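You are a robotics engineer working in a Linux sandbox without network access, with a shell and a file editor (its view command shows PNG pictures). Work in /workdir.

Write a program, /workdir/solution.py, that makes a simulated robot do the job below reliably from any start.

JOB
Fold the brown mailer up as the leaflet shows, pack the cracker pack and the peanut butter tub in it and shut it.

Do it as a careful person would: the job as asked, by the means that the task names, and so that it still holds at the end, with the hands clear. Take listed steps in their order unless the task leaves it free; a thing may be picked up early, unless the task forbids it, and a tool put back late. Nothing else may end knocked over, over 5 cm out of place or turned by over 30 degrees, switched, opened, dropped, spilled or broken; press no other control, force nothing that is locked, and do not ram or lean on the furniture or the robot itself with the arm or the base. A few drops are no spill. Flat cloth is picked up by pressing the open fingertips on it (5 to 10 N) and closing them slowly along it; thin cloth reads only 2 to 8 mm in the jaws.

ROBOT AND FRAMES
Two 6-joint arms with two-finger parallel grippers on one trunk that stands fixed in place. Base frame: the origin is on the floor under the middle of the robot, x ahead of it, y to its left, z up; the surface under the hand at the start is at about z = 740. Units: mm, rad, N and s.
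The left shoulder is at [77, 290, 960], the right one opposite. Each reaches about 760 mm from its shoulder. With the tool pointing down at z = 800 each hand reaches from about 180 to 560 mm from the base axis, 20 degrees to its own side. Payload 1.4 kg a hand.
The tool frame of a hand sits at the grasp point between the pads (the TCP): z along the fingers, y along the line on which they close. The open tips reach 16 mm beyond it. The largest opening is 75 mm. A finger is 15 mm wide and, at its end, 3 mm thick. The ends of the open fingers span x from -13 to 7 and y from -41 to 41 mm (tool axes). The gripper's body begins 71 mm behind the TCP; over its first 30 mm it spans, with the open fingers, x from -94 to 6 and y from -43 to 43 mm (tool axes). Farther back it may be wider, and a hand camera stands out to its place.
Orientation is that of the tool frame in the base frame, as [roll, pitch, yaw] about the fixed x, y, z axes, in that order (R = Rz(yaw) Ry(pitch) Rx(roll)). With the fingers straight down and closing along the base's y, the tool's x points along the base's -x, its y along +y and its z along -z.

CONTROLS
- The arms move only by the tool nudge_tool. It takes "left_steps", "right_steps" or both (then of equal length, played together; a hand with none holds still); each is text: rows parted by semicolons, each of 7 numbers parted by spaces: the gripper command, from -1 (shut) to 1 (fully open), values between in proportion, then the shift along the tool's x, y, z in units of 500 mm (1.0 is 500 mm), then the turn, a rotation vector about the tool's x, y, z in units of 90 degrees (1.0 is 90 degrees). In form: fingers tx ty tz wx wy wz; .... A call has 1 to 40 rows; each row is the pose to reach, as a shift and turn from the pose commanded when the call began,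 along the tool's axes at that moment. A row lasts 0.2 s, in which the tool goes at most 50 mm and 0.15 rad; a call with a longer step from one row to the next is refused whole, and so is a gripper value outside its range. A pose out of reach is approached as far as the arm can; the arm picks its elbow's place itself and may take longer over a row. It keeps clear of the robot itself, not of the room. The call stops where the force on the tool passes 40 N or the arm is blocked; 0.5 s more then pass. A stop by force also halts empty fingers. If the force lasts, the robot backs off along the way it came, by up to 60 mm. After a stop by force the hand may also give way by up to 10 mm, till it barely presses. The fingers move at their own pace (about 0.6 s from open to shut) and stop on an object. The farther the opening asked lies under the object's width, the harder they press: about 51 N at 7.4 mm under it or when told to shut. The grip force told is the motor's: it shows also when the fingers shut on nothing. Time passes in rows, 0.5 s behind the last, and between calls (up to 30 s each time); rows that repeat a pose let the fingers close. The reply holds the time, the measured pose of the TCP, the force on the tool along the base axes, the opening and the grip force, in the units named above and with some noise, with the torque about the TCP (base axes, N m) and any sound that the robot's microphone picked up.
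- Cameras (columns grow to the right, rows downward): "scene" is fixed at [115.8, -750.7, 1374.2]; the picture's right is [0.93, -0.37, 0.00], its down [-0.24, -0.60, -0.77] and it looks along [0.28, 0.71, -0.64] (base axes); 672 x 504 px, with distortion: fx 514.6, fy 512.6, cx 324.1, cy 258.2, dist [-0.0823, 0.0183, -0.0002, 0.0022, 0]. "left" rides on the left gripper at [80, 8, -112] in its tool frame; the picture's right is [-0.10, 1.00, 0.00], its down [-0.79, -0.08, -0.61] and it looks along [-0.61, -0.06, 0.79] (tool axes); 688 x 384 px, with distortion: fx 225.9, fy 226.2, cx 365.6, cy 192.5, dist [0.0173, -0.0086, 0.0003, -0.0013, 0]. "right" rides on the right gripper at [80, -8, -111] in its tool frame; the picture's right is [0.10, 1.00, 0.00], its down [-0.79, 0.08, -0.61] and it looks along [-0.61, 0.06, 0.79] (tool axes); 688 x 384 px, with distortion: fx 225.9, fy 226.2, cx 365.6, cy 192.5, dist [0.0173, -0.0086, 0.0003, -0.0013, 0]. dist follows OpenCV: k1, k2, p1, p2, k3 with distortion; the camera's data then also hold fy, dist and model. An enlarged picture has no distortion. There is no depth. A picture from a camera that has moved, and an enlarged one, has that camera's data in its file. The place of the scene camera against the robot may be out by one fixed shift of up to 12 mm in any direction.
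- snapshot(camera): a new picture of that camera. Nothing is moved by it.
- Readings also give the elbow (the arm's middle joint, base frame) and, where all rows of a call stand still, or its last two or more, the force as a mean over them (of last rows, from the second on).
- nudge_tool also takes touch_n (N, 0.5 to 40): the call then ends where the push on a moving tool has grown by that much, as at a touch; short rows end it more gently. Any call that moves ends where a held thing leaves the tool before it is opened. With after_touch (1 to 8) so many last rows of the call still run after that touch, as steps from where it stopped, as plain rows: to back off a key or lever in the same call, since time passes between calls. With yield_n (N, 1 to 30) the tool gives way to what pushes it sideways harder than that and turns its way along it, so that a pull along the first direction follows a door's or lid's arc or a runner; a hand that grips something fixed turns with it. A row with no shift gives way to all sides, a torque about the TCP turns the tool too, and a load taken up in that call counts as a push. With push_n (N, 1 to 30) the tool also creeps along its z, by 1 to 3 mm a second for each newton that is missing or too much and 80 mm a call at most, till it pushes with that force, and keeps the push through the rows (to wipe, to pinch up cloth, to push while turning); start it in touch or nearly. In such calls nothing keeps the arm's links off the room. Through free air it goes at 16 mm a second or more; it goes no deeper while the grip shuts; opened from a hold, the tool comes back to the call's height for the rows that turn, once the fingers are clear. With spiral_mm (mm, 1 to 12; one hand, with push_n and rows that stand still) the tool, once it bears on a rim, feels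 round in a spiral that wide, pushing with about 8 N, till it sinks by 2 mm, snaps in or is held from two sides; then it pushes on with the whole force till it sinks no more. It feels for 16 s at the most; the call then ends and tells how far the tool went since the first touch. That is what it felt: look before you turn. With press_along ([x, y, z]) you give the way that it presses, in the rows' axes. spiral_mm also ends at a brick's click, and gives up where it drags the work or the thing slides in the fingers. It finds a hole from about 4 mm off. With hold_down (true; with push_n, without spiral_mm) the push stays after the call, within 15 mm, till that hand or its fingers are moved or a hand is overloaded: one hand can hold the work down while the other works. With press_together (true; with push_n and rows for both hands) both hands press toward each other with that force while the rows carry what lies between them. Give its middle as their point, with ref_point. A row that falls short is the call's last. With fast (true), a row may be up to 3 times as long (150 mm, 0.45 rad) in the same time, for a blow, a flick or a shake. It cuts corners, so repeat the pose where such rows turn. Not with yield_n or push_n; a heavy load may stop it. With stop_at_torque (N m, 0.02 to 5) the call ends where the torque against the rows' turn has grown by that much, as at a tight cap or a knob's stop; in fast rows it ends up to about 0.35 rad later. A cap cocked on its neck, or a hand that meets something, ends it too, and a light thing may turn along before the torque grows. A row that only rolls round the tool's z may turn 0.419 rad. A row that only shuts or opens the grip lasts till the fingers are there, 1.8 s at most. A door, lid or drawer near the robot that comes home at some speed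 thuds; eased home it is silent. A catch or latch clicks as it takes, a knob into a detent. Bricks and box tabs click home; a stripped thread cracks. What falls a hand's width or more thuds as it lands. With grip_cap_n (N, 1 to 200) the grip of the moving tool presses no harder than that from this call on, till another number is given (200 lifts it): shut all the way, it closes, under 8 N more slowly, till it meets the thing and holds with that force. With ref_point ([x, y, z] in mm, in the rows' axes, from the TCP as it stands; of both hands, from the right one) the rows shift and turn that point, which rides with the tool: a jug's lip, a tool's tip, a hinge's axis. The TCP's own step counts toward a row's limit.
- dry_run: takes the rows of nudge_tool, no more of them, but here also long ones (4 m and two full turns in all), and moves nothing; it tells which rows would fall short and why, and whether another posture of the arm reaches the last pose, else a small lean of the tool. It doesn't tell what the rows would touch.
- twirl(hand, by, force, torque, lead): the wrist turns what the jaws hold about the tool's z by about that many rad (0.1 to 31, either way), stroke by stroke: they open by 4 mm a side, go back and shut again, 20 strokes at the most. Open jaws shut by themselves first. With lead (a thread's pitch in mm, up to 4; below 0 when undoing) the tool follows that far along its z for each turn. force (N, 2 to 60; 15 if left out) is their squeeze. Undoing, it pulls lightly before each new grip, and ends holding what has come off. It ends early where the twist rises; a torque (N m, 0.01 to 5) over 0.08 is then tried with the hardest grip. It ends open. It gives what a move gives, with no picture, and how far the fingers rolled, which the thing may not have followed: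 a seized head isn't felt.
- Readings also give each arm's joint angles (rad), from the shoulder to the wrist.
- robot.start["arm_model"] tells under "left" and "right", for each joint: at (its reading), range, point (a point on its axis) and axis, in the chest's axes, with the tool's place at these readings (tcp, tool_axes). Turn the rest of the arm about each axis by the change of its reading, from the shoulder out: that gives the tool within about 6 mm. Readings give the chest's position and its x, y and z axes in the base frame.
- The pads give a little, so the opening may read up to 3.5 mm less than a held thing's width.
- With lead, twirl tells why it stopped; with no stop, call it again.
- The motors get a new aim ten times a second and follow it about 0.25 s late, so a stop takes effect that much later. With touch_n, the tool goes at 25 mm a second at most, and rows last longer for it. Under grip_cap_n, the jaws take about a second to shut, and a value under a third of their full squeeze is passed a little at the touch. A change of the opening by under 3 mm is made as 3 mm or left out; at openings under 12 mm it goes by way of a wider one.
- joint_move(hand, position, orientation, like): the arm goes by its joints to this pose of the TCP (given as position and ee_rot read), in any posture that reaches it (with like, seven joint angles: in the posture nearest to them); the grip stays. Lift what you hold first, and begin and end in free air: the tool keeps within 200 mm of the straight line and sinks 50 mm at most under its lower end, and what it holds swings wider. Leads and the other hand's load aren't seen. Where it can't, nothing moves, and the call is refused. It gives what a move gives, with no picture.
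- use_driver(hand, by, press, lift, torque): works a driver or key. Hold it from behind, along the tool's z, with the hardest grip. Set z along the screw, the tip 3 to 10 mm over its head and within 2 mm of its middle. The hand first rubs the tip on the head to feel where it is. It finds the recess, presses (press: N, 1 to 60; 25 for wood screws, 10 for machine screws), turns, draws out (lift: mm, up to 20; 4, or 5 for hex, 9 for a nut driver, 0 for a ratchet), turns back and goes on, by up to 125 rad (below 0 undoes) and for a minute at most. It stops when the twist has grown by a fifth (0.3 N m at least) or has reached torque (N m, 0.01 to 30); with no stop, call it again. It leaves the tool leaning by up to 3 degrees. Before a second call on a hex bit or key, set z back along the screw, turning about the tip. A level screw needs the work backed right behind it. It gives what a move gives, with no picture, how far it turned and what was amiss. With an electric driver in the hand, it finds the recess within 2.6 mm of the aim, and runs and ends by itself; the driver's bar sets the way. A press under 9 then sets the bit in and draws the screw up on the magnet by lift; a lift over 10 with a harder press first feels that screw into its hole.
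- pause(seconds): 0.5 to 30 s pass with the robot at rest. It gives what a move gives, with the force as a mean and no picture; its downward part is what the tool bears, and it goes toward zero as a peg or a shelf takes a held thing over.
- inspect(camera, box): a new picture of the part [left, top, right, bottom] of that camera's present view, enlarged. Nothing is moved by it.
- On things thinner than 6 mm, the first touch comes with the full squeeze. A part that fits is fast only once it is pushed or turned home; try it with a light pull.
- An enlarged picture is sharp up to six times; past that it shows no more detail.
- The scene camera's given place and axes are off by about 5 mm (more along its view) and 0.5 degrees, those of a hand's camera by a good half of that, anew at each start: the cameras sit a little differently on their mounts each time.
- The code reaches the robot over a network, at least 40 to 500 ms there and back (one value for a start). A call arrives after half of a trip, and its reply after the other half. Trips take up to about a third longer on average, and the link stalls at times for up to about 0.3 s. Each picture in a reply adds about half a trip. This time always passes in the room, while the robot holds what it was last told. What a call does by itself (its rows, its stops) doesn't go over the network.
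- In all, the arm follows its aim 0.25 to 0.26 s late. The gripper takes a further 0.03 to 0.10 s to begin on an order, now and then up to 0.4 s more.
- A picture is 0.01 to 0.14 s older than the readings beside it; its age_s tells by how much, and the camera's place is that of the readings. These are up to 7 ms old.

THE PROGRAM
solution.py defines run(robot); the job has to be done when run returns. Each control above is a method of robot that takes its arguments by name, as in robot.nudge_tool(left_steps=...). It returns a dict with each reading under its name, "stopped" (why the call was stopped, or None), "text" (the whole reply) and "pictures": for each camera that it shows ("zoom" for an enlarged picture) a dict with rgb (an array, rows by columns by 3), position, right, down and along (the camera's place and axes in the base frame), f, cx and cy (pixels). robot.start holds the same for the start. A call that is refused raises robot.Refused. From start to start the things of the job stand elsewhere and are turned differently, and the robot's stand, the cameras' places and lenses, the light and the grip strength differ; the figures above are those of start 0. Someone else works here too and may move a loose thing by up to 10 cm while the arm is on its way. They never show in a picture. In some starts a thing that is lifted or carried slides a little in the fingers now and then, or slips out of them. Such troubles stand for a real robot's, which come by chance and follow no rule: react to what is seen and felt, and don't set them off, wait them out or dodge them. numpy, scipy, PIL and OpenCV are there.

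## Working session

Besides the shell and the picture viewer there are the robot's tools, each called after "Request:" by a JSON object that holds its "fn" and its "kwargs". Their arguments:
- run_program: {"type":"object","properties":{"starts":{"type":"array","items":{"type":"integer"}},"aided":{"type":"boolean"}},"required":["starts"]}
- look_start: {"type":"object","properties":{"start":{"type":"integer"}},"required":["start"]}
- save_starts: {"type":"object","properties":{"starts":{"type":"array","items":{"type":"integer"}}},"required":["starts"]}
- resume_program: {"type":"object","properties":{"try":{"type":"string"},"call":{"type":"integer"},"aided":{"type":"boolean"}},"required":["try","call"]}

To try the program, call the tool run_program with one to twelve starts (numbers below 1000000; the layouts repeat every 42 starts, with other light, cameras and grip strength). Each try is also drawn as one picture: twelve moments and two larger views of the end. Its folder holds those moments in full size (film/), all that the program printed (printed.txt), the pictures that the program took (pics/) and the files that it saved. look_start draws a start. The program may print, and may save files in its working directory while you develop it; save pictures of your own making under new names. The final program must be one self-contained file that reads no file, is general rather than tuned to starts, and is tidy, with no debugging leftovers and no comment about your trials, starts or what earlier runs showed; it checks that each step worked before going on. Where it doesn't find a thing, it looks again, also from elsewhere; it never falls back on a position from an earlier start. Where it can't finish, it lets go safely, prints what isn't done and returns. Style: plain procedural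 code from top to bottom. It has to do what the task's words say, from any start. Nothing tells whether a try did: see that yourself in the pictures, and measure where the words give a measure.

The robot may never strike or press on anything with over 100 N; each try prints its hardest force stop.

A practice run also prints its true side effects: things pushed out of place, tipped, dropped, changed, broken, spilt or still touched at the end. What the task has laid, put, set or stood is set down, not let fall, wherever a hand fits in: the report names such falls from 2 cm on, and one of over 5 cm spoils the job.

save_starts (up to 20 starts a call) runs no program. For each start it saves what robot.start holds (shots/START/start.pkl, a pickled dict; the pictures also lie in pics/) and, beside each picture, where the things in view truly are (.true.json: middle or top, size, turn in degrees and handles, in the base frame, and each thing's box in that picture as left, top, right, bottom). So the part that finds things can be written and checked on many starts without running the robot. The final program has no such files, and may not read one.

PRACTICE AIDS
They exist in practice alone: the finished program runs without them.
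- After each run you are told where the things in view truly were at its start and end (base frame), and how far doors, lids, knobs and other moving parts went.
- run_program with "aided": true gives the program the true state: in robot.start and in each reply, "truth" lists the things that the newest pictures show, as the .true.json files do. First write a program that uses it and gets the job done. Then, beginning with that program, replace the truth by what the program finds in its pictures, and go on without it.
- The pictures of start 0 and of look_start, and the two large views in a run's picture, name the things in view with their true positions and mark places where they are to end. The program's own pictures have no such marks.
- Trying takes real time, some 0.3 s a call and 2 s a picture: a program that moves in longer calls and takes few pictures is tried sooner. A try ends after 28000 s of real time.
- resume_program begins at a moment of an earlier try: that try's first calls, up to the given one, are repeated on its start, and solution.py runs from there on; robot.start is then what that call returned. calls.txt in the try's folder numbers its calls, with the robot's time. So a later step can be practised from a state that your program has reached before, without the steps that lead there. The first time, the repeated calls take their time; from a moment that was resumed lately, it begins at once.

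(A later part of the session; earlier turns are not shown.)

```bash
cd /workdir; cat src/k_lid.py; cat dev/hooks.py; cat dev/build.sh dev/ev.sh dev/lg.sh
```

```text
# ---------------------------------------------------------------- the lid

WINGS = {hand: hand + ' wing' for hand in HANDS}


def measure_lid(ranges, hands=HANDS):
    measure(ranges, hands, LID_VIEWPOINTS)


def on_panel(hand, name, u, w, tipped, changes):
    """The hand astride a panel, its fingertips at u, w of the flat blank, reaching in over the far edge."""
    panel = mailer_pose() @ panel_poses({**state['folds'], **changes})[name]
    return spot(hand, 0, 0, 0, 90, tipped, frame=panel @ pose((u, SIDE[hand] * w, CARD / 2), turn('y', 90)))


def on_wing(hand, degrees):
    return on_panel(hand, WINGS[hand], 205, 128, 48, {WINGS[hand]: degrees})


def on_flap(flap, lid):
    return on_panel('right', 'flap', 302, 48, 40, {'flap': flap, 'lid': lid})


def lid_frame(degrees):
    """At the lid's hinge: z along the lid, x out of its back."""
    return mailer_pose() @ panel_poses({**state['folds'], 'lid': degrees})['lid'] @ pose((135.5, 0, CARD / 2), turn('y', 90))


def pinch(grasps):
    move({hand: (backed(T, 70), 45) for hand, T in grasps.items()})
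    move(grasps, step=15)
    settle(grasps)
    return shut_on_card(list(grasps))


def unpinch(hands):
    let_go(hands, 30)
    move({hand: backed(aimed(hand), 65) for hand in hands}, step=15)


def bend_wings():
    """Turns each wing far in by its edge, while the other hand steadies the lid, so that a finger gets a hold on its back."""
    for attempt in range(3):
        if min(fold(name) for name in WINGS.values()) > 56:
            return
        if pinch({hand: on_wing(hand, fold(WINGS[hand])) for hand in HANDS}):
            for hand in HANDS:
                angles = np.r_[np.linspace(fold(WINGS[hand]), 124, 9), [124] * (18 + 10 * attempt), 105, 85, 65, 46]
                move({hand: [on_wing(hand, degrees) for degrees in angles]}, step=12)
            move({hand: on_wing(hand, 62) for hand in HANDS}, step=12)
        unpinch(HANDS)
        measure_lid({'flap': (fold('flap') - 12, fold('flap') + 6), **{name: (0, 84) for name in WINGS.values()}})
    raise Failure("the lid's wings could not be bent")


def bend_flap():
    """Turns the flap far in by its edge. To spare the wrist, the lid is leant back meanwhile and the tray held down."""
    for attempt in range(3):
        if fold('flap') > 58:
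            return
        start, most = (fold('flap'), fold('lid')), (122, -40)
        hold = spot('left', -15, 102, 72, 90, 22, 15)
        move({'left': (raised(hold, 70), 0)})
        press_down({'left': hold}, 14)
        if pinch({'right': on_flap(*start)}):
            there = [pushing('right', on_flap(*angles), (0, 0, -4)) for angles in np.linspace(start, most, 10)]
            back = [on_flap(*angles) for angles in np.linspace(most, (62, 12), 6)]
            move({'right': there + there[-1:] * (18 + 10 * attempt) + back + [on_flap(66, 2)]}, step=12)
        unpinch(['right'])
        lift_off(['left'], 70)
        measure_lid({'lid': (-21, 21), 'flap': (0, 84)})
    raise Failure("the lid's flap could not be bent")


def wing_jaws(hand, wing, behind=1.5, inward=0.0):
    """From the side: one finger on the back of a wing, pushing inwards, the other so far behind the lid."""
    w, depth = polar(36, wing) + (97, 0) + polar(4, wing - 90)
    T = spot(hand, (behind - depth) / 2, w, 72, 90, 68, frame=lid_frame(fold('lid')))
    return pushing(hand, T, (0, -inward, 0)), behind + depth


def sweep_wings(gaps):
    """Sweeps both wings round at once, so that the pushes cancel, and squeezes each to its gap against the lid."""
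    starts = {hand: min(fold(WINGS[hand]), 90) - 22 for hand in HANDS}
    jaws = {hand: wing_jaws(hand, starts[hand], 12) for hand in HANDS}
    move({hand: [(backed(T, 70), opening), backed(T, 40)] for hand, (T, opening) in jaws.items()})
    move(jaws, step=15)
    settle({hand: T for hand, (T, _) in jaws.items()})
    move({hand: [wing_jaws(hand, start + share * (118 - start), behind, 5.5 * share ** 2)
                 for share, behind in ((0.33, 12), (0.66, 12), (0.85, 10), (1, 2))]
          + [wing_jaws(hand, degrees, inward=inward) for degrees, inward in ((135, 4.5), (150, 3))]
          + [(wing_jaws(hand, 162, inward=1)[0], gaps[hand])] * 7 for hand, start in starts.items()}, step=6)
    move({hand: [tool(hand), (tool(hand), 25)] + [wing_jaws(hand, degrees, 8) for degrees in (140, 115, 90, 70)]
          + [backed(wing_jaws(hand, 70, 8)[0], 50)] for hand in HANDS}, step=12)


def tuck_wings():
    """Bends the wings till they stand square to the lid by themselves, and so will pass inside the walls."""
    for gap in (13.5, 12, 9, 6):
        sweep_wings({hand: gap if fold(name) < 84 else 22 for hand, name in WINGS.items()})
        measure_lid({'lid': (-15, 15), **{name: (45, 111) for name in WINGS.values()}})
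        if min(fold(name) for name in WINGS.values()) >= 84:
            return
    raise Failure("the lid's wings do not stay in")


def on_corner(lid, flap, tipped, opening, newtons=0.0):
    """The right hand over the lid's far edge, its nearer fingertip on the back of the flap, pushing along the lid."""
    place = carry(lid_frame(lid) @ pose((0, 0, 128.5), turn('y', -flap)), (3, 0, 42))
    T = spot('right', opening / 2, 20, 0, 90, 37, frame=pose(place, mailer_pose()[:3, :3] @ turn('y', -tipped)))
    return pressing('right', T, -newtons * lid_frame(lid)[:3, 2]), opening


def on_lid(lid, tipped, opening, newtons=0.0):
    """The right hand's farther fingertip on the back of the lid."""
    frame = pose(carry(lid_frame(lid), (3, 0, 90)), mailer_pose()[:3, :3] @ turn('y', -tipped))
    return pushing('right', spot('right', -opening / 2, 20, 0, 90, 37, frame=frame), (0, 0, -newtons)), opening


def squeeze_corner():
    """Pushes the flap down against the upright lid, and closes the fingers on the wedge that the two then make."""
    lid, flap = fold('lid'), fold('flap')
    start = on_corner(lid, flap - 10, -3, 62)[0]
    move({'right': (within_reach('right', backed(start, 40)), 62)})
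    move({'right': start}, step=15)
    settle({'right': start})
    move({'right': [on_corner(lid + more, max(flap, degrees), lid + tipped, opening, newtons) for more, degrees, tipped, opening, newtons in (
        (0, 0, -5, 62, 0), (3, 90, -10, 57, 2.5), (7, 105, -13, 52, 4), (11, 120, -17, 45, 4.5), (12, 124, -17, 42, 3))]}, step=5)


def tuck_flap():
    """Lowers the squeezed corner till the flap is behind the front wall, and lets the flap go while holding the lid."""
    arc = [about_crease(tool('right'), 'lid', degrees) for degrees in np.linspace(0, 72 - fold('lid'), 9)]
    move({'right': [pushing('right', T, (0, 0, -3)) for T in arc[1:]] + [on_lid(72, 28, 55, 1.5), on_lid(73, 15, 75, 1.5)]}, step=6)


def shut_lid():
    for _ in range(4):
        squeeze_corner()
        measure_lid({'lid': (-6, 60), 'flap': (45, 147)}, ['left'])
        if fold('flap') > 112:
            tuck_flap()
            measure_lid({'lid': (24, 87), 'flap': (45, 120)}, ['left'])
            if fold('lid') > 62 and fold('flap') > 85:
                move({'right': [on_lid(degrees, 15, 75, 4) for degrees in (78, 84, 90)] + [on_lid(90, 15, 75, 10)] * 15}, step=5)
        lift_off(['right'], 80)
        measure_lid({'lid': (-6, 96), 'flap': (45, 111)})
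        if fold('lid') > 86:
            return
    raise Failure('the lid does not stay shut')

# ================================================================ development only
import pickle, os, time, sys, glob, builtins
np.set_printoptions(precision=1, suppress=True, linewidth=220)
DEV = {'calls': 0, 'truth': {}, 'fresh': {}, 'step': 0, 'minmargin': 9, 'shown': {}}
RUN = {'skip': 0, 'depth': 0, 'until': None, 'results': []}
SHORT = {'front wall': 'front', 'back wall': 'back', 'lid': 'lid', 'tuck flap': 'flap'}
for _h in HANDS:
    SHORT.update({_h + ' front ear': _h + ' front ear', _h + ' back ear': _h + ' back ear', _h + ' outer wall': _h + ' outer',
                  _h + ' wall top': _h + ' top', _h + ' inner wall': _h + ' inner', _h + ' lid wing': _h + ' wing'})
ABBR = {n: (n[0].upper() if n != 'flap' else 'T') if ' ' not in n else ''.join(w[0] for w in n.split()) for n in NAMES[1:]}

def log(*a):
    with open('log.txt', 'a') as f: builtins.print(*a, file=f)

def print(*a):
    log('>>', *a); builtins.print(*a)

def note_truth(r):
    t = r.get('truth')
    if isinstance(t, dict): t = t['things']
    DEV['fresh'] = {}
    for x in t or []:
        n = x['name'].replace('brown mailer ', '')
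        DEV['truth'][SHORT.get(n, n)] = DEV['fresh'][SHORT.get(n, n)] = x

def caller():
    f = sys._getframe(2); names = []
    while f:
        if f.f_code.co_name not in ('call', 'play', 'move', 'wrapped', 'run', '<module>', '<dictcomp>', '<listcomp>') and 'solution' in f.f_code.co_filename: names.append(f.f_code.co_name)
        f = f.f_back
    return '<'.join(names[:2])

class Proxy:
    def __init__(self, robot):
        self.robot = robot; self.start = robot.start; self.Refused = robot.Refused; note_truth(robot.start)
    def __getattr__(self, name):
        def call(**kw):
            try: r = getattr(self.robot, name)(**kw)
            except self.Refused as e:
                DEV['calls'] += 1; log('  REFUSED', DEV['calls'], name, caller(), str(e)[:150]); raise
            DEV['calls'] += 1; DEV['time'] = r.get('time', DEV.get('time'))
            note_truth(r); trace(r)
            open('texts.txt', 'a').write('#%d %s %s\n%s\n' % (DEV['calls'], name, caller(), r['text'][:1800]))
            if r.get('stopped'): log('  STOP', DEV['calls'], caller(), r['stopped'][8:80])
            for l in r['text'].split('\n'):
                if 'out of reach' in l or 'would meet' in l: log('  REACH', DEV['calls'], caller(), l[:170])
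                if l.startswith('heard'): log('  SOUND', DEV['calls'], l[:150])
            return r
        return call

def true_folds():
    return {n: DEV['truth'][n]['now'] for n in NAMES[1:] if n in DEV['truth']}

def true_place():
    m = DEV['truth'].get('brown mailer')
    return np.array([m['centre'][0], m['centre'][1], (m['yaw'] + 270) % 360 - 180]) if m else np.full(3, np.nan)

def true_good(name):
    m = DEV['truth'].get(name)
    return np.array([*m['centre'], m['yaw']]) if m else np.full(4, np.nan)

def angles(everything=False):
    now = true_folds(); new = {n: a for n, a in now.items() if abs(a - DEV['shown'].get(n, 0)) >= 1.5 or everything and abs(a) > 1.5}
    DEV['shown'].update(new)
    return ' '.join('%s=%.0f' % (ABBR[n], a) for n, a in new.items())

def show(tag='', *hands, everything=False):
    m = DEV['truth'].get('brown mailer', {})
    log(tag, 'c%d' % DEV['calls'], 'box', np.round(true_place()).astype(int) if m else '', ('tilt %s' % m['tilt']) if m.get('tilt') else '', angles(everything), *[(h[0] + str(tip_place(h)) + ' %.1f/%.0fN' % (state['reply'][h + '_opening'], state['reply'][h + '_grip_force'])) for h in hands])

def kept():
    keep = {k: v for k, v in state.items() if k != 'robot'}
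    keep['reply'] = {k: v for k, v in keep['reply'].items() if k != 'pictures'}
    return keep

def overlay(view, T, folds):
    im = view['rgb'].copy(); hid = view['hidden'] > .5; im[hid] = im[hid] * .7 + np.array([0, 0, 60])
    e = edges_in_view(view, T, folds)
    if len(e[0]):
        for p, q in zip(place_edges(view, e, T, folds)[2], edge_support(view, T, folds)[0]):
            cv2.circle(im, (int(p[0] * 16), int(p[1] * 16)), 12, (0, 255, 0) if q > .4 else (255, 0, 255), -1, cv2.LINE_AA, 4)
    return im

_open_view, _look, _fit_views, _reading_for, _move, _begin, _spot_good = open_view, look, fit_views, reading_for, move, begin, spot_good
def open_view(picture, camera):
    view = _open_view(picture, camera); view['call'] = DEV['calls']
    RUN.setdefault('views', []).append(view); RUN['views'] = RUN['views'][-2:]
    pickle.dump((kept(), camera, DEV['truth'], list(DEV['fresh']), picture), open('view_%03d.pkl' % DEV['calls'], 'wb'))
    return view

def fit_views(views, ranges):
    s = _fit_views(views, ranges); RUN['supports'].append(round(float(s), 2)); return s

def look(ranges=None, cameras=HANDS):
    RUN['supports'] = []; t0 = time.process_time(); ok = _look(ranges, cameras); tf = true_folds(); views = RUN['views'][-len(cameras):]
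    pickle.dump(([v['call'] for v in views], ranges, caller()), open('look_%03d.pkl' % DEV['calls'], 'wb'))
    for v in views: cv2.imwrite('fit_%03d.jpg' % v['call'], overlay(v, mailer_in(v), state['folds'])[:, :, ::-1])
    log('    look c%d %s' % (DEV['calls'], ''.join(c[0] for c in cameras)), 'ok' if ok else 'BAD', RUN['supports'], '%.0fs' % (time.process_time() - t0), 'err', mailer_place() - true_place(),
        ' '.join('%s=%.0f(%.0f)%s' % (ABBR[n], a, tf.get(n, np.nan), '!!' if abs(a - tf.get(n, a)) > 5 else '') for n, a in state['folds'].items() if n in (ranges or {}) or abs(a - tf.get(n, a)) > 3.5))
    return ok

def spot_good(view, name, near, radius, base):
    p = _spot_good(view, name, near, radius, base); t = true_good(name)
    pickle.dump((view['call'], name, near, radius, base), open('good_%03d.pkl' % DEV['calls'], 'wb'))
    log('    good c%d %s' % (DEV['calls'], name[:6]), caller(), 'NONE' if p is None else np.r_[p[:2] - t[:2], (p[2] - t[3] + 90) % 180 - 90 if name == PACK else 0], 'true', t)
    return p

def reading_for(hand, T):
    m = joint_margin(hand, T)
    if m < DEV['minmargin']: DEV['minmargin'], DEV['worst'] = m, (hand, joints_for(hand, T))
    return _reading_for(hand, T)

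def move(*a, **k):
    DEV['minmargin'] = 9
    r = _move(*a, **k)
    if DEV['minmargin'] < .02: log('  LIMIT', DEV['calls'], DEV['worst'][0], np.round(DEV['worst'][1], 2).tolist(), sys._getframe(1).f_code.co_name, sys._getframe(1).f_lineno)
    if RUN.get('verbose'): show('      mv %s:%d' % (sys._getframe(1).f_code.co_name, sys._getframe(1).f_lineno), *a[0])
    return r

def trace(r):
    if 'left_position' in r: DEV['last'] = {k: v for k, v in r.items() if k.startswith(('left_', 'right_'))}
    if 'last' not in DEV: return
    r = DEV['last']
    T = {h: true_tool(h, pose(r[h + '_position'], Rotation.from_euler('xyz', r[h + '_ee_rot']).as_matrix())) for h in HANDS}
    with open('trace.pkl', 'ab') as f:
        pickle.dump((DEV['calls'], DEV['truth'], list(DEV['fresh']), T, {h: r[h + '_opening'] for h in HANDS}, state['x'][66:].copy()), f)

def push(h):
    """Force at the tip (mailer axes u, w, z) reckoned from the joints' lag."""
    q = joints_for(h, reading(h)); T, p, ax = arm_chain(h, q)
    J = np.cross(ax, (carry(T, TIP) - p) / 1000); tau = JOINT_STIFFNESS * (joints_for(h, state['command'][h]) - q)
    W = 1 / np.array([.2, .45, .25, .03, .05, .04])
    return mailer_pose()[:3, :3].T @ np.linalg.lstsq(J * W[:, None], tau * W, rcond=None)[0] * (1, SIDE[h], 1)

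def tab(h):
    f = true_folds(); a, b, c = np.radians(np.cumsum([f[h + ' outer'], f[h + ' top'], f[h + ' inner']]))
    return 'A%.1f B%.1f C%.1f tab w %.2f z %.2f' % (f[h + ' outer'], f[h + ' top'], f[h + ' inner'], 108.3 + 69 * np.cos(a) + 6.8 * np.cos(b) + 69.9 * np.cos(c), 1.5 + 69 * np.sin(a) + 6.8 * np.sin(b) + 69.9 * np.sin(c) - 1.5 * abs(np.cos(c)))

def begin(robot):
    """On a resumed try: takes the state of the newest mark of this start that has the same time."""
    if robot.start.get('time', 0) < 0.5: return _begin(Proxy(robot))
    start = os.getcwd().split('_start')[-1]
    for f in sorted(glob.glob('/workdir/runs/*_start%s/mark_*.pkl' % start), reverse=True):
        keep, dev, results = pickle.load(open(f, 'rb'))
        r = keep['reply']
        if abs(dev['time'] - robot.start['time']) < 1.5 and ('left_position' not in robot.start or all(np.linalg.norm(np.subtract(r[h + '_position'], robot.start[h + '_position'])) < 2 for h in HANDS)):
            DEV.update(dev); state.update(keep); state.setdefault("latched", set()); state['robot'] = Proxy(robot); RUN.update(skip=dev['step'], results=results); DEV['step'] = 0
            return log('RESUMED', f)
    raise SystemExit('no mark at %s' % robot.start['time'])

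def wrap(name, top):
    inner = globals()[name]
    def wrapped(*a, **k):
        main = RUN['depth'] == 0 and sys._getframe(1).f_code.co_name in ('run', '<dictcomp>')
        if main:
            DEV['step'] += 1
            if DEV['step'] <= RUN['skip']: return RUN['results'][DEV['step'] - 1]
        RUN['depth'] += 1
        try: r = inner(*a, **k)
        finally: RUN['depth'] -= 1
        tag = name + ' ' + ' '.join(x if isinstance(x, str) else ''.join(y[0] for y in x) for x in a if isinstance(x, str) or isinstance(x, (list, tuple)) and x and isinstance(x[0], str))
        if main:
            RUN['results'] = RUN['results'][:DEV['step'] - 1] + [r]
            pickle.dump((kept(), DEV, RUN['results']), open('mark_%03d.pkl' % DEV['calls'], 'wb'))
            show('== %s t=%.0f' % (tag, DEV['time']), everything=True)
            if RUN['until'] and tag.startswith(RUN['until']): raise Failure('stopped after ' + tag)
        elif top: show('  ' + tag + (' -> %s' % r if isinstance(r, (bool, np.bool_)) else ''))
        return r
    globals()[name] = wrapped

QUIET = ('measure', 'measure_lid', 'look', 'survey', 'shut_on_card')
for _n in re.findall(r'^def (\w+)\(', open(__file__ if '__file__' in globals() else '/workdir/solution.py').read().split('# =====')[0], re.M):
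    if _n.startswith(('find_', 'survey', 'clear_', 'square_', 'fold_', 'make_room', 'hold_', 'roll_', 'change_', 'leave_', 'measure', 'pack_', 'bend_', 'shut_', 'prise', 'push_over', 'slide_',
                      'take_back', 'turn_back', 'lift_back', 'raise_', 'break_', 'seat_', 'pick_up', 'put_down', 'lower_', 'squeeze_', 'sweep_', 'press_lid', 'press_top', 'pinch', 'tuck_', 'draw_to', 'lay_in', 'set_aside')) and _n != 'prise_up':
        wrap(_n, _n not in QUIET and not _n.startswith('find_'))
#!/bin/bash
# dev/build.sh [until] [extra python]
cd /workdir; cat src/*.py dev/hooks.py > solution.py
[ -n "$1" ] && echo "RUN['until'] = '$1'" >> solution.py
[ -n "$2" ] && echo "$2" >> solution.py
python3 -c "exec(compile(open('solution.py').read(),'solution.py','exec'),{})" && python3 -m pyflakes solution.py 2>/dev/null | head
#!/bin/bash
# dev/ev.sh RUNprefix : only the notable events of each start
for d in /workdir/runs/$1*; do echo "#### $(basename $d)"; 
grep -E 'STOP|REACH|LIMIT|REFUSED|BAD|!!|^>>|-> False|NONE|^  prise|^  push_over|slide_mailer c|seat_tabs|roll_inner_wall [lr]|sweep_wings c|squeeze_corner c|tuck_flap c|^== (shut_lid|hold_back|pack_good p)|spot_in_tray' $d/log.txt | grep -v 'held thing' | sed -E 's/  */ /g; s/ err \[[^]]*\]//; s/hand out of reach, approached as far as the arm can//; s/ (l|r)(fe|be|o)=(89|90|91)//g' | cut -c1-${2:-130}; done
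#!/bin/bash
# dev/lg.sh RUN_start [from-pattern] : log without the plain good looks
f=$(ls -d /workdir/runs/$1*/log.txt | head -1)
awk -v p="${2:-.}" '$0~p{s=1} s' $f | grep -v -E '^    (good|look).* ok \[0\.[5-9][0-9]?(, [0-9.]+)*\] [0-9]+s err \[[^]]*\] *$' | cut -c1-${3:-170} | sed 's/  */ /g'
```

```bash
cd /workdir; sed -n 1,75p src/b_model.py; cat dev/tr.py; cat dev/coll.py
```

```text
# ---------------------------------------------------------------- the mailer
# Mailer frame: origin under the middle of the floor panel, u towards the lid, v to the left, z up.

CARD = 3.0


def both_halves(half):
    return half + [(u, -v) for u, v in half[::-1]]


def make_panels():
    """name: (parent, point on the crease, its axis, outline in the flat blank)."""
    notch = [(-134.5 + 10.5 * np.cos(a), 10.5 * np.sin(a)) for a in np.radians([15, 45, 70, 90])]
    corner = [(304.7 + 20 * np.sin(a), 72 + 20 * np.cos(a)) for a in np.radians([0, 30, 60, 90])]
    panels = {
        'floor': (None, (0, 0), (0, 0), both_halves([(-66.5, 108.3), (66.5, 108.3)])),
        'front': ('floor', (-66.5, 0), (0, 1), both_halves(notch + [(-134.5, 105), (-66.5, 105)])),
        'back': ('floor', (66.5, 0), (0, -1), both_halves([(66.5, 105), (135.5, 105)])),
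        'lid': ('back', (135.5, 0), (0, -1), both_halves([(135.5, 97), (264, 97)])),
        'flap': ('lid', (264, 0), (0, -1), both_halves([(264, 92)] + corner))}
    ear = [(68.5, 105), (68.5, 162.5), (72.5, 166.5), (117, 166.5), (129.5, 141), (132, 105)]
    inner = [(62.5, 184.1), (60.5, 250), (48, 250), (45.5, 253), (24.5, 253), (22, 250)]
    wing = [(136.5, 97), (138, 106), (143, 117), (152, 128), (165, 139), (178, 148), (191, 156), (235, 156), (256, 97)]
    for hand, s in SIDE.items():
        for name, parent, v, outline in (
                ('front ear', 'front', 105, [(-u, v) for u, v in ear]),
                ('back ear', 'back', 105, ear),
                ('outer', 'floor', 108.3, [(-67.3, 108.3), (-67.3, 177.3), (67.3, 177.3), (67.3, 108.3)]),
                ('top', hand + ' outer', 177.3, [(-62.5, 177.3), (-62.5, 184.1), (62.5, 184.1), (62.5, 177.3)]),
                ('inner', hand + ' top', 184.1, inner + [(-u, v) for u, v in inner[::-1]]),
                ('wing', 'lid', 97, wing)):
            panels[hand + ' ' + name] = (parent, (0, s * v), (s, 0), [(a, s * b) for a, b in outline])
    return panels


PANELS = make_panels()
NAMES = list(PANELS)
SLOTS = [[(a * 21, b * 99), (a * 49, b * 99), (a * 49, b * 103.5), (a * 21, b * 103.5)] for a in (1, -1) for b in (1, -1)]


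def panel_poses(folds):
    """Where each panel is in the mailer frame, for crease angles in degrees."""
    poses = {'floor': np.eye(4)}
    for name in NAMES[1:]:
        parent, point, axis, _ = PANELS[name]
        R, p = spin(np.radians(folds.get(name, 0.0)) * np.r_[axis, 0.0]), np.r_[point, CARD / 2]
        poses[name] = poses[parent] @ pose(p - R @ p, R)
    return poses


def make_rim(spacing=5.0):
    """Points along all panel rims: panel, place, outward normal, and the crease it lies on (0: a cut edge)."""
    rows = []
    for k, name in enumerate(NAMES):
        creases = [(j, PANELS[n]) for j, n in enumerate(NAMES) if j and name in (n, PANELS[n][0])]
        for loop, sign in [(PANELS[name][3], 1)] + [(slot, -1) for slot in SLOTS if k == 0]:
            loop = np.array(loop, float)
            sign *= np.sign(cv2.contourArea(loop.astype(np.float32), oriented=True))
            for a, b in zip(loop, np.roll(loop, -1, 0)):
                length = np.linalg.norm(b - a)
                count = int(round(length / (spacing if len(loop) > 4 or length > 30 else spacing / 2)))
                normal = sign * np.array([b[1] - a[1], a[0] - b[0]]) / length
                for p in a + np.outer((np.arange(count) + 0.5) / max(count, 1), b - a):
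                    on = [j for j, (_, point, axis, _) in creases
                          if abs((p - point) @ normal) < 0.2 and abs(normal @ axis) < 0.01]
                    rows.append(np.r_[k, p, normal, on[0] if on else 0])
    rows = np.array(rows)
    zeros = np.zeros((len(rows), 1))
    return rows[:, 0].astype(int), np.c_[rows[:, 1:3], zeros], np.c_[rows[:, 3:5], zeros], rows[:, 5].astype(int)


def make_sheet():
    """Map of the flat blank, 2 cells a millimetre, holding each panel's number plus one."""
    sheet = np.zeros((1100, 1100), np.uint8)
"""python3 dev/tr.py RUN from to hands [folds..] : per call tip place (estimated frame), opening, box, folds"""
import sys,re; sys.path.insert(0,'/workdir/dev')
from draw import *
run=sys.argv[1]; tr=read_trace(run); txt=open(glob.glob('/workdir/runs/%s*/texts.txt'%run)[0]).read()
who={int(m[1]):m[2] for m in re.finditer(r'^#(\d+) \S+ (\S*)',txt,re.M)}
AB={n:((n[0].upper() if n!='flap' else 'T') if ' ' not in n else ''.join(w[0] for w in n.split())) for n in NAMES[1:]}
for c in range(int(sys.argv[2]),int(sys.argv[3])+1):
    if c not in tr: continue
    _,truth,fresh,tools,op,est=tr[c]; m=truth['brown mailer']; M=pose((*est[:2],740),turn('z',est[2]))
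    s='%d %-14s box %.0f %.0f %.0f'%(c,who.get(c,'').split('<')[0][:14],*m['centre'][:2],m['yaw']+90)+(' tilt%s'%m['tilt'] if m.get('tilt') else '')
    for h in HANDS:
        if h[0] in sys.argv[4]: s+=' %s(%.1f %.1f %.1f) o%.1f'%(h[0],*(carry(inverse(M)@tools[h],TIP)*(1,SIDE[h],1)),op[h])
    print(s,' '.join('%s=%.0f'%(AB[n],truth[n]['now']) for n in NAMES[1:] if AB[n] in sys.argv[5:] and n in truth))
import sys; sys.path.insert(0,'/workdir/dev')
from draw import *
g=lib('z'); globals().update({k:v for k,v in g.items() if not k.startswith('__')})
state['x']=np.r_[ARM_MEAN,ARM_MEAN,np.zeros(6),370,0,0]; state['folds']={}
def panel_points(step=3):
    out={}
    for k,n in enumerate(NAMES):
        I,J=np.nonzero(SHEET[::2*step,::2*step]==k+1); p=np.c_[J*step-160,I*step-275,np.full(len(I),1.5)]
        out[n]=np.vstack([p,RIM_POINT[RIM_PANEL==k]+(0,0,1.5)])
    return out
PP=panel_points()
def hulls(opening): return [ConvexHull(p,qhull_options='QJ').equations for p in hand_parts(opening)]
def dist(T,opening,pts):
    q=carry(inverse(T),pts); return min((q@h[:,:3].T+h[:,3]).max(1).min() for h in hulls(opening))
def card_clear(T,opening,folds,skip=(),limit=8):
    P=panel_poses(folds); r={n:dist(T,opening,carry(mailer_pose()@P[n],PP[n]))-1.5 for n in NAMES if n not in skip}
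    return {n:round(v) for n,v in r.items() if v<limit}
def hand_cloud(T,opening):
    rs=np.random.default_rng(0); out=[]
    for p in hand_parts(opening):
        i,j=np.triu_indices(len(p),1); out+= [p]+[p[i]*t+p[j]*(1-t) for t in (.25,.5,.75)]
    return carry(T,np.vstack(out))
def hands_clear(A,B,oa=10,ob=10): return round(min(dist(A,oa,hand_cloud(B,ob)),dist(B,ob,hand_cloud(A,oa))))
def low(T,o=10): return round(hand_cloud(T,o)[:,2].min()-740)
def body(T,o=10):
    c=hand_cloud(T,o); c=c[c[:,2]<865]; return round(c[:,0].min()) if len(c) else 999
TRAY={'front':88,'back':87,'lid':-2}
for h in HANDS: TRAY.update({h+' front ear':90,h+' back ear':90,h+' outer':90,h+' top':81,h+' inner':99})
def pic(scenes,views='rfq',centre=(30,0,120),scale=.7):
    ims=[];lab=[]
    for name,folds,tools,op in scenes:
        F=faces_of(mailer_pose(),folds,tools,op)
        for v in views: ims.append(render(F,*VIEWS[v],carry(mailer_pose(),centre),scale)); lab.append('%s %s'%(name,v))
    sheet(ims,len(views) if len(views)>1 else 3,labels=lab)
def wrist_parts(hand,T):
    _,p,ax=arm_chain(hand,joints_for(hand,T)); out=p[4]-(60,300*SIDE[hand],p[4][2]); a=ax[4]*SIDE[hand]
    def cyl(A,B,r):
        d=(B-A)/np.linalg.norm(B-A); e=np.cross(d,(.3,.5,.8)); e/=np.linalg.norm(e); f=np.cross(d,e)
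        ring=np.array([r*(np.cos(t)*e+np.sin(t)*f) for t in np.arange(10)*np.pi/5]); return np.vstack([A+ring,B+ring])
    return {'motor':cyl(p[4],p[4]+88*a,32),'j4':cyl(p[3]-40*ax[3],p[3]+40*ax[3],34),'link':cyl(p[3]+50*a,p[4]+50*a,30),'fore':cyl(p[2],p[3],35)}
def arm_clear(hand,T,folds,limit=25):
    P=panel_poses(folds); r={}
    for k,part in wrist_parts(hand,T).items():
        h=ConvexHull(part,qhull_options='QJ').equations
        for n in NAMES:
            d=(carry(mailer_pose()@P[n],PP[n])@h[:,:3].T+h[:,3]).max(1).min()-1.5
            if d<limit: r[k+':'+n]=round(d)
        if part[:,2].min()-740<limit: r[k+':table']=round(part[:,2].min()-740)
    return r
def check(tag,hand,T,opening,folds,skip=(),limit=12):
    print(tag,'jm %.2f'%joint_margin(hand,T),'body',body(T,opening),card_clear(T,opening,folds,skip,limit),arm_clear(hand,T,folds))
```

```bash
cd /workdir; dev/ev.sh 081 | cut -c1-150
```

```text
#### 081_start0
 REACH 34 survey<square_blank right : row 9 (row 9: the arm would meet the other arm; short by 3.0 mm and 0.052 rad)
 prise left left back ear c51 box [278 -10 0] lbe=20
 push_over left c63 box [278 -10 0] lbe=92
 prise right right back ear c75 box [277 -11 0] rbe=21
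 push_over right c86 box [277 -10 0] rbe=94
 prise right front c132 box [375 -4 -1] F=16
 STOP 144 push_over<fold_front_wall in row 13 (left hand): the force on the tool passed its limit at 40 N (t
 push_over right c145 box [381 -5 2] 
 prise right front c159 box [386 -7 3] F=23 B=38
 push_over right c171 box [390 -8 5] F=94 lfe=-43 rfe=-43
== hold_back_wall t=486 c223 box [385 0 0] F=82 B=86 rfe=92
 roll_inner_wall right c234 box [398 2 6] F=86 lbe=86 rt=74 ri=98
 seat_tabs right -> True c251 box [397 2 5] F=88 B=88 rt=80 ri=101
 look c257 r ok [0.6] 0s L=6(-1)!! F=69(88)!! lfe=95(91)
 look c267 l ok [0.72] 1s F=80(88)!! lfe=87(91)
 roll_inner_wall left c278 box [398 2 5] lt=80 li=99
 seat_tabs left -> True c283 box [398 2 5] lt=82
 look c294 lr ok [0.73] 1s L=4(-1)!!
 look c309 lr ok [0.71] 0s L=6(-1)!! lt=86(90) li=94(89)
 look c319 r ok [0.66] 0s L=6(-1)!! lt=86(90) li=94(89)
 good c327 cracke spot_in_tray<pack_good [-0.8 -5.8 0.2] true [401. -20. 752. -84.]
 good c346 peanut spot_in_tray<pack_good [-0.6 1.9 0. ] true [ 395. 59. 755. -107.]
== pack_good peanut butter tub t=732 c347 box [398 0 6] F=89 B=89 lt=90 li=89 rt=87 ri=93 rw=13
 LIMIT 369 right [0.3, 0.87, 0.38, 1.77, 0.88, -1.31] pinch 1507
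 LIMIT 370 right [0.31, 0.84, 0.46, 1.5, 0.89, -1.29] pinch 1508
 pinch -> False c374 box [402 1 6] B=91 L=2 T=2
 LIMIT 377 right [0.3, 0.87, 0.38, 1.75, 0.88, -1.3] unpinch 1515
 LIMIT 385 right [0.3, 0.72, 0.63, 1.62, 0.89, -1.3] pinch 1507
 look c407 lr ok [0.8] 1s L=1(-1) lt=86(90) li=94(89) lw=94(89)!! rw=90(89)
 look c416 l ok [0.83] 0s L=67(65) T=99(104) lt=86(90) li=94(89) lw=95(89)!!
 look c421 lr ok [0.71] 2s L=94(91) T=83(89)!! lt=86(90) li=94(89) lw=95(89)!!
== shut_lid t=890 c421 box [393 0 3] F=89 B=91 L=91 T=89 lt=90 li=89 lw=89 rt=86 ri=93 rw=89
>> The mailer is folded, packed and shut.
#### 081_start15
 prise left left back ear c54 box [289 10 1] lbe=20
 push_over left c65 box [289 10 1] lbe=92
 prise right right back ear c78 box [288 10 1] rbe=18
 push_over right c89 box [288 10 1] rbe=93
 prise right front c136 box [367 5 -1] F=16
 push_over right c150 box [388 -1 10] F=19
 prise right front c172 box [370 -2 2] F=24
 push_over right c184 box [372 -2 3] F=95 lfe=-44 rfe=-44
== hold_back_wall t=493 c235 box [380 1 0] F=82 B=86 lfe=88
 roll_inner_wall right c245 box [395 -1 7] F=86 lbe=86 rbe=92 rt=80 ri=87
 seat_tabs right -> True c277 box [392 2 4] F=88 B=88 lbe=88 ri=100
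 look c282 r ok [0.63] 0s L=6(-1)!! B=94(88)!! F=70(88)!! lfe=94(88)!!
 look c291 l ok [0.68] 1s F=77(88)!! lfe=84(88)
 roll_inner_wall left c302 box [394 1 4] lt=80 li=99
 seat_tabs left -> True c307 box [394 1 4] lt=82
 look c318 lr ok [0.73] 1s L=8(-1)!!
 look c333 lr ok [0.71] 0s L=10(-0)!! lt=86(91) li=94(88)!!
 look c343 r ok [0.66] 0s L=10(-0)!! lt=86(91) li=94(88)!!
 good c351 cracke spot_in_tray<pack_good [12.6 -1.1 0.7] true [400. -24. 752. -86.]
 look c362 l ok [0.73] 0s L=5(-0)!! lt=86(91) li=94(88)!!
 good c370 peanut spot_in_tray<pack_good [12.3 1.1 0. ] true [393. 59. 755. -59.]
== pack_good peanut butter tub t=750 c371 box [394 -1 5] F=89 B=89 lt=91 li=88 rt=88 ri=91 rw=15
 look c374 lr ok [0.74] 1s L=1(-0) T=-5(-0) lt=86(91) li=94(88)!!
 look c391 lr ok [0.8] 2s T=-3(-0) lt=86(91) li=94(88)!! lw=61(61) rw=62(63)
 LIMIT 395 right [0.28, 0.88, 0.38, 1.78, 0.88, -1.32] pinch 1507
 pinch -> False c400 box [397 0 6] B=91 L=2 T=2
 LIMIT 403 right [0.29, 0.88, 0.38, 1.75, 0.88, -1.32] unpinch 1515
 look c407 lr ok [0.45, 0.45, 0.45] 6s L=6(1) T=-3(2) lt=86(91) li=94(88)!!
 LIMIT 411 right [0.3, 0.67, 0.73, 1.55, 0.9, -1.31] pinch 1507
 look c425 lr ok [0.81] 1s L=4(0) T=66(67) lt=86(91) li=94(88)!!
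 look c435 lr ok [0.81] 1s L=2(1) lt=86(91) li=94(88)!! lw=91(88) rw=91(89)
 look c441 l ok [0.84] 1s L=14(11) T=124(125) lt=86(91) li=94(88)!! lw=92(88)
 look c444 l ok [0.78] 1s L=68(65) T=99(104) lt=86(91) li=94(88)!! lw=94(89)!!
 look c449 lr ok [0.74] 2s L=94(91) T=83(89)!! lt=86(91) li=94(88)!! lw=94(89)
== shut_lid t=908 c449 box [396 -3 3] F=89 B=91 L=91 T=89 lt=91 li=88 lw=89 rt=87 ri=92 rw=89
>> The mailer is folded, packed and shut.
#### 081_start19
 REACH 34 survey<square_blank left : row 9 (row 9: the arm would meet the other arm; short by 8.0 mm and 0.087 rad)
 REACH 34 survey<square_blank right : row 9 (row 9: the arm would meet the other arm; short by 4.0 mm and 0.07 rad)
 prise left left back ear c51 box [295 12 -1] lbe=20
 push_over left c64 box [295 12 -1] lbe=93
 prise right right back ear c77 box [295 12 -1] 
 prise right right back ear c89 box [294 11 -1] 
 prise right right back ear c101 box [294 11 -1] 
 prise right right back ear c112 box [294 11 -1] rbe=20
 push_over right c123 box [294 11 -1] rbe=93
 prise right front c169 box [381 2 -1] 
 prise right front c180 box [378 2 -2] 
 prise right front c192 box [376 1 -2] 
 prise right front c204 box [378 0 -2] B=39
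>> Not done: the front panel could not be lifted
#### 081_start6
 put_down cracker pack -> False c21 box [390 78 -9] 
 prise left left back ear c52 box [371 11 1] lbe=20
 push_over left c65 box [371 11 1] lbe=94
 prise right right back ear c77 box [370 12 1] rbe=19
 push_over right c88 box [370 12 1] rbe=95
 prise right front c100 box [369 12 0] F=7
 prise right front c112 box [367 11 0] F=20
 push_over right c124 box [370 10 2] F=94 lfe=-42 rfe=-42
== hold_back_wall t=413 c176 box [377 10 2] F=82 B=84 lfe=92 rfe=92
 roll_inner_wall right c187 box [373 14 -1] rt=74 ri=98
 seat_tabs right -> True c199 box [375 14 0] rt=80 ri=100
 look c205 r ok [0.73] 0s lbe=87(92)!!
 look c215 l ok [0.69] 1s F=78(88)!!
 roll_inner_wall left c226 box [376 13 0] lt=77 li=93
 seat_tabs left -> True c233 box [376 11 0] lt=80 li=100
 good c279 cracke spot_in_tray<pack_good [ 8.1 -5.1 -2. ] true [379. -14. 752. 90.]
 good c297 peanut spot_in_tray<pack_good [10.3 -3.2 0. ] true [ 380. 68. 755. -130.]
== pack_good peanut butter tub t=676 c298 box [376 12 0] F=89 B=89 lt=90 li=90 rt=84 ri=95
 LIMIT 320 right [0.31, 0.65, 0.76, 1.53, 0.89, -1.16] pinch 1507
 look c355 lr ok [0.73] 2s L=94(91) T=83(89)!!
== shut_lid t=813 c355 box [371 3 1] F=89 B=91 L=91 T=89 lt=89 li=90 lw=89 rt=84 ri=96 rw=91
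>> The mailer is folded, packed and shut.
#### 081_start7
 REACH 26 press_down<slide_mailer left : row 2 (row 2: the arm would meet the robot's body; short by 8.0 mm and 0.0 rad)
 REACH 27 slide_mailer<square_blank left : row 1 (row 1: the arm would meet the robot's body; short by 7.0 mm and 0.017 rad)
 REACH 39 press_down<slide_mailer left : row 2 (row 2: the arm would meet the robot's body; short by 6.0 mm and 0.0 rad)
 REACH 40 slide_mailer<square_blank left : row 1 (row 1: the arm would meet the robot's body; short by 8.0 mm and 0.017 rad)
 REACH 49 press_down<slide_mailer left : row 2 (row 2: the arm would meet the robot's body; short by 8.0 mm and 0.0 rad)
 REACH 50 slide_mailer<square_blank left : row 1 (row 1: the arm would meet the robot's body; short by 8.0 mm and 0.017 rad)
 REACH 59 press_down<slide_mailer left : row 2 (row 2: the arm would meet the robot's body; short by 7.0 mm and 0.0 rad)
 REACH 60 slide_mailer<keep_station left : row 1 (row 1: the arm would meet the robot's body; short by 7.0 mm and 0.017 rad)
 REACH 70 press_down<slide_mailer left : row 2 (row 2: the arm would meet the robot's body; short by 6.0 mm and 0.0 rad)
 REACH 71 slide_mailer<keep_station left : row 1 (row 1: the arm would meet the robot's body; short by 8.0 mm and 0.017 rad)
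 REACH 81 press_down<slide_mailer left : row 2 (row 2: the arm would meet the robot's body; short by 7.0 mm and 0.0 rad)
 REACH 82 slide_mailer<keep_station left : row 1 (row 1: the arm would meet the robot's body; short by 8.0 mm and 0.017 rad)
 REACH 92 press_down<slide_mailer left : row 2 (row 2: the arm would meet the robot's body; short by 7.0 mm and 0.0 rad)
 REACH 93 slide_mailer<keep_station left : row 1 (row 1: the arm would meet the robot's body; short by 8.0 mm and 0.017 rad)
>> Not done: the mailer could not be laid straight
#### 081_start8
 prise left left back ear c59 box [414 -8 -1] lbe=19
 push_over left c70 box [414 -8 -1] lbe=95
 prise right right back ear c83 box [414 -9 -2] rbe=18
 push_over right c95 box [413 -9 -2] rbe=96
 prise right front c107 box [408 -10 -2] 
 prise right front c119 box [407 -10 -2] F=16
 push_over right c133 box [418 -13 3] 
 prise right front c145 box [414 -14 3] F=23
 push_over right c157 box [417 -14 4] F=95 lfe=-43 rfe=-43
 look c209 l ok [0.73] 0s L=-4(0) F=76(82)!! B=51(50)
== hold_back_wall t=521 c220 box [394 -7 -1] F=82 B=84 lfe=92
 roll_inner_wall right c231 box [394 -4 -2] F=85 rt=77 ri=93
 seat_tabs right -> False c288 box [396 -2 -2] B=86 rt=71 ri=108
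>> Not done: the tabs of the right wall did not click into their slots
```

```bash
cd /workdir; python3 dev/tr.py 081_start19 70 77 r rbe; python3 dev/tr.py 081_start19 83 89 r rbe;  python3 dev/tr.py 081_start19 106 112 r rbe; python3 dev/tr.py 081_start19 46 51 l lbe; python3 dev/tr.py 081_start19 164 169 r F; python3 dev/tr.py 081_start19 175 180 r F
```

```text
70 prise          box 295 12 -1 r(91.5 133.3 15.1) o75.0 rbe=0
71 settle         box 295 12 -1 r(92.2 133.9 11.9) o75.0 rbe=0
72 settle         box 295 12 -1 r(92.2 135.6 10.4) o75.0 rbe=0
73 prise          box 295 12 -1 r(87.3 138.1 1.5) o75.0 rbe=0
74 set_grip       box 295 11 -1 r(87.4 137.8 1.6) o68.8 rbe=0
75 prise          box 295 12 -1 r(87.4 122.8 19.0) o49.0 rbe=0
76 set_grip       box 295 12 -1 r(87.7 129.4 28.8) o73.8 rbe=0
77 prise          box 295 12 -1 r(92.9 133.8 102.5) o75.0 rbe=0
83 settle         box 295 12 -1 r(91.8 133.9 11.8) o74.7 rbe=0
84 settle         box 295 12 -1 r(92.3 134.2 10.9) o74.7 rbe=0
85 prise          box 295 12 -1 r(87.0 138.8 1.5) o74.7 rbe=0
86 set_grip       box 294 11 -1 r(86.7 137.5 1.3) o68.8 rbe=0
87 prise          box 294 11 -1 r(87.2 121.6 19.8) o50.5 rbe=0
88 set_grip       box 294 11 -1 r(87.1 127.5 28.5) o73.5 rbe=0
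89 prise          box 294 11 -1 r(91.6 134.3 102.2) o74.7 rbe=0
106 prise          box 294 11 -1 r(91.2 134.0 14.2) o75.0 rbe=0
107 settle         box 294 11 -1 r(91.5 135.2 10.6) o75.0 rbe=0
108 prise          box 294 11 -1 r(89.0 137.7 1.4) o75.0 rbe=0
109 set_grip       box 294 10 -1 r(87.9 138.8 1.6) o65.7 rbe=-0
110 prise          box 294 11 -1 r(89.6 124.6 23.3) o57.0 rbe=50
111 set_grip       box 294 11 -1 r(89.5 127.5 28.4) o73.8 rbe=20
112 prise          box 294 11 -1 r(90.8 134.5 102.4) o75.0 rbe=20
46 settle         box 295 11 -1 l(92.2 134.9 10.2) o75.0 lbe=0
47 prise          box 295 11 -1 l(86.3 134.9 1.6) o75.0 lbe=0
48 set_grip       box 295 13 -1 l(86.6 133.8 1.6) o66.3 lbe=-0
49 prise          box 295 12 -1 l(88.4 120.1 24.7) o56.4 lbe=50
50 set_grip       box 295 12 -1 l(89.4 122.8 30.1) o73.8 lbe=20
51 prise          box 295 12 -1 l(94.6 133.0 104.1) o75.0 lbe=20
164 settle         box 384 2 -1 r(-101.0 50.6 9.3) o75.0 F=0
165 prise          box 384 2 -1 r(-103.9 50.6 2.1) o74.7 F=0
166 set_grip       box 383 2 -1 r(-105.2 51.6 1.9) o62.3 F=0
167 prise          box 381 2 -1 r(-93.4 49.8 17.1) o50.2 F=0
168 set_grip       box 381 2 -1 r(-100.6 48.9 25.5) o74.1 F=0
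169 prise          box 381 2 -1 r(-100.2 49.6 100.5) o75.0 F=0
175 settle         box 381 2 -1 r(-100.9 49.7 10.1) o75.0 F=0
176 prise          box 381 2 -1 r(-104.2 49.7 2.2) o74.7 F=0
177 set_grip       box 380 2 -1 r(-105.9 50.7 2.0) o60.5 F=0
178 prise          box 378 2 -2 r(-93.3 48.7 17.1) o48.4 F=0
179 set_grip       box 378 2 -2 r(-101.2 47.7 25.6) o74.1 F=0
180 prise          box 378 2 -2 r(-100.7 49.4 101.2) o75.0 F=0
```

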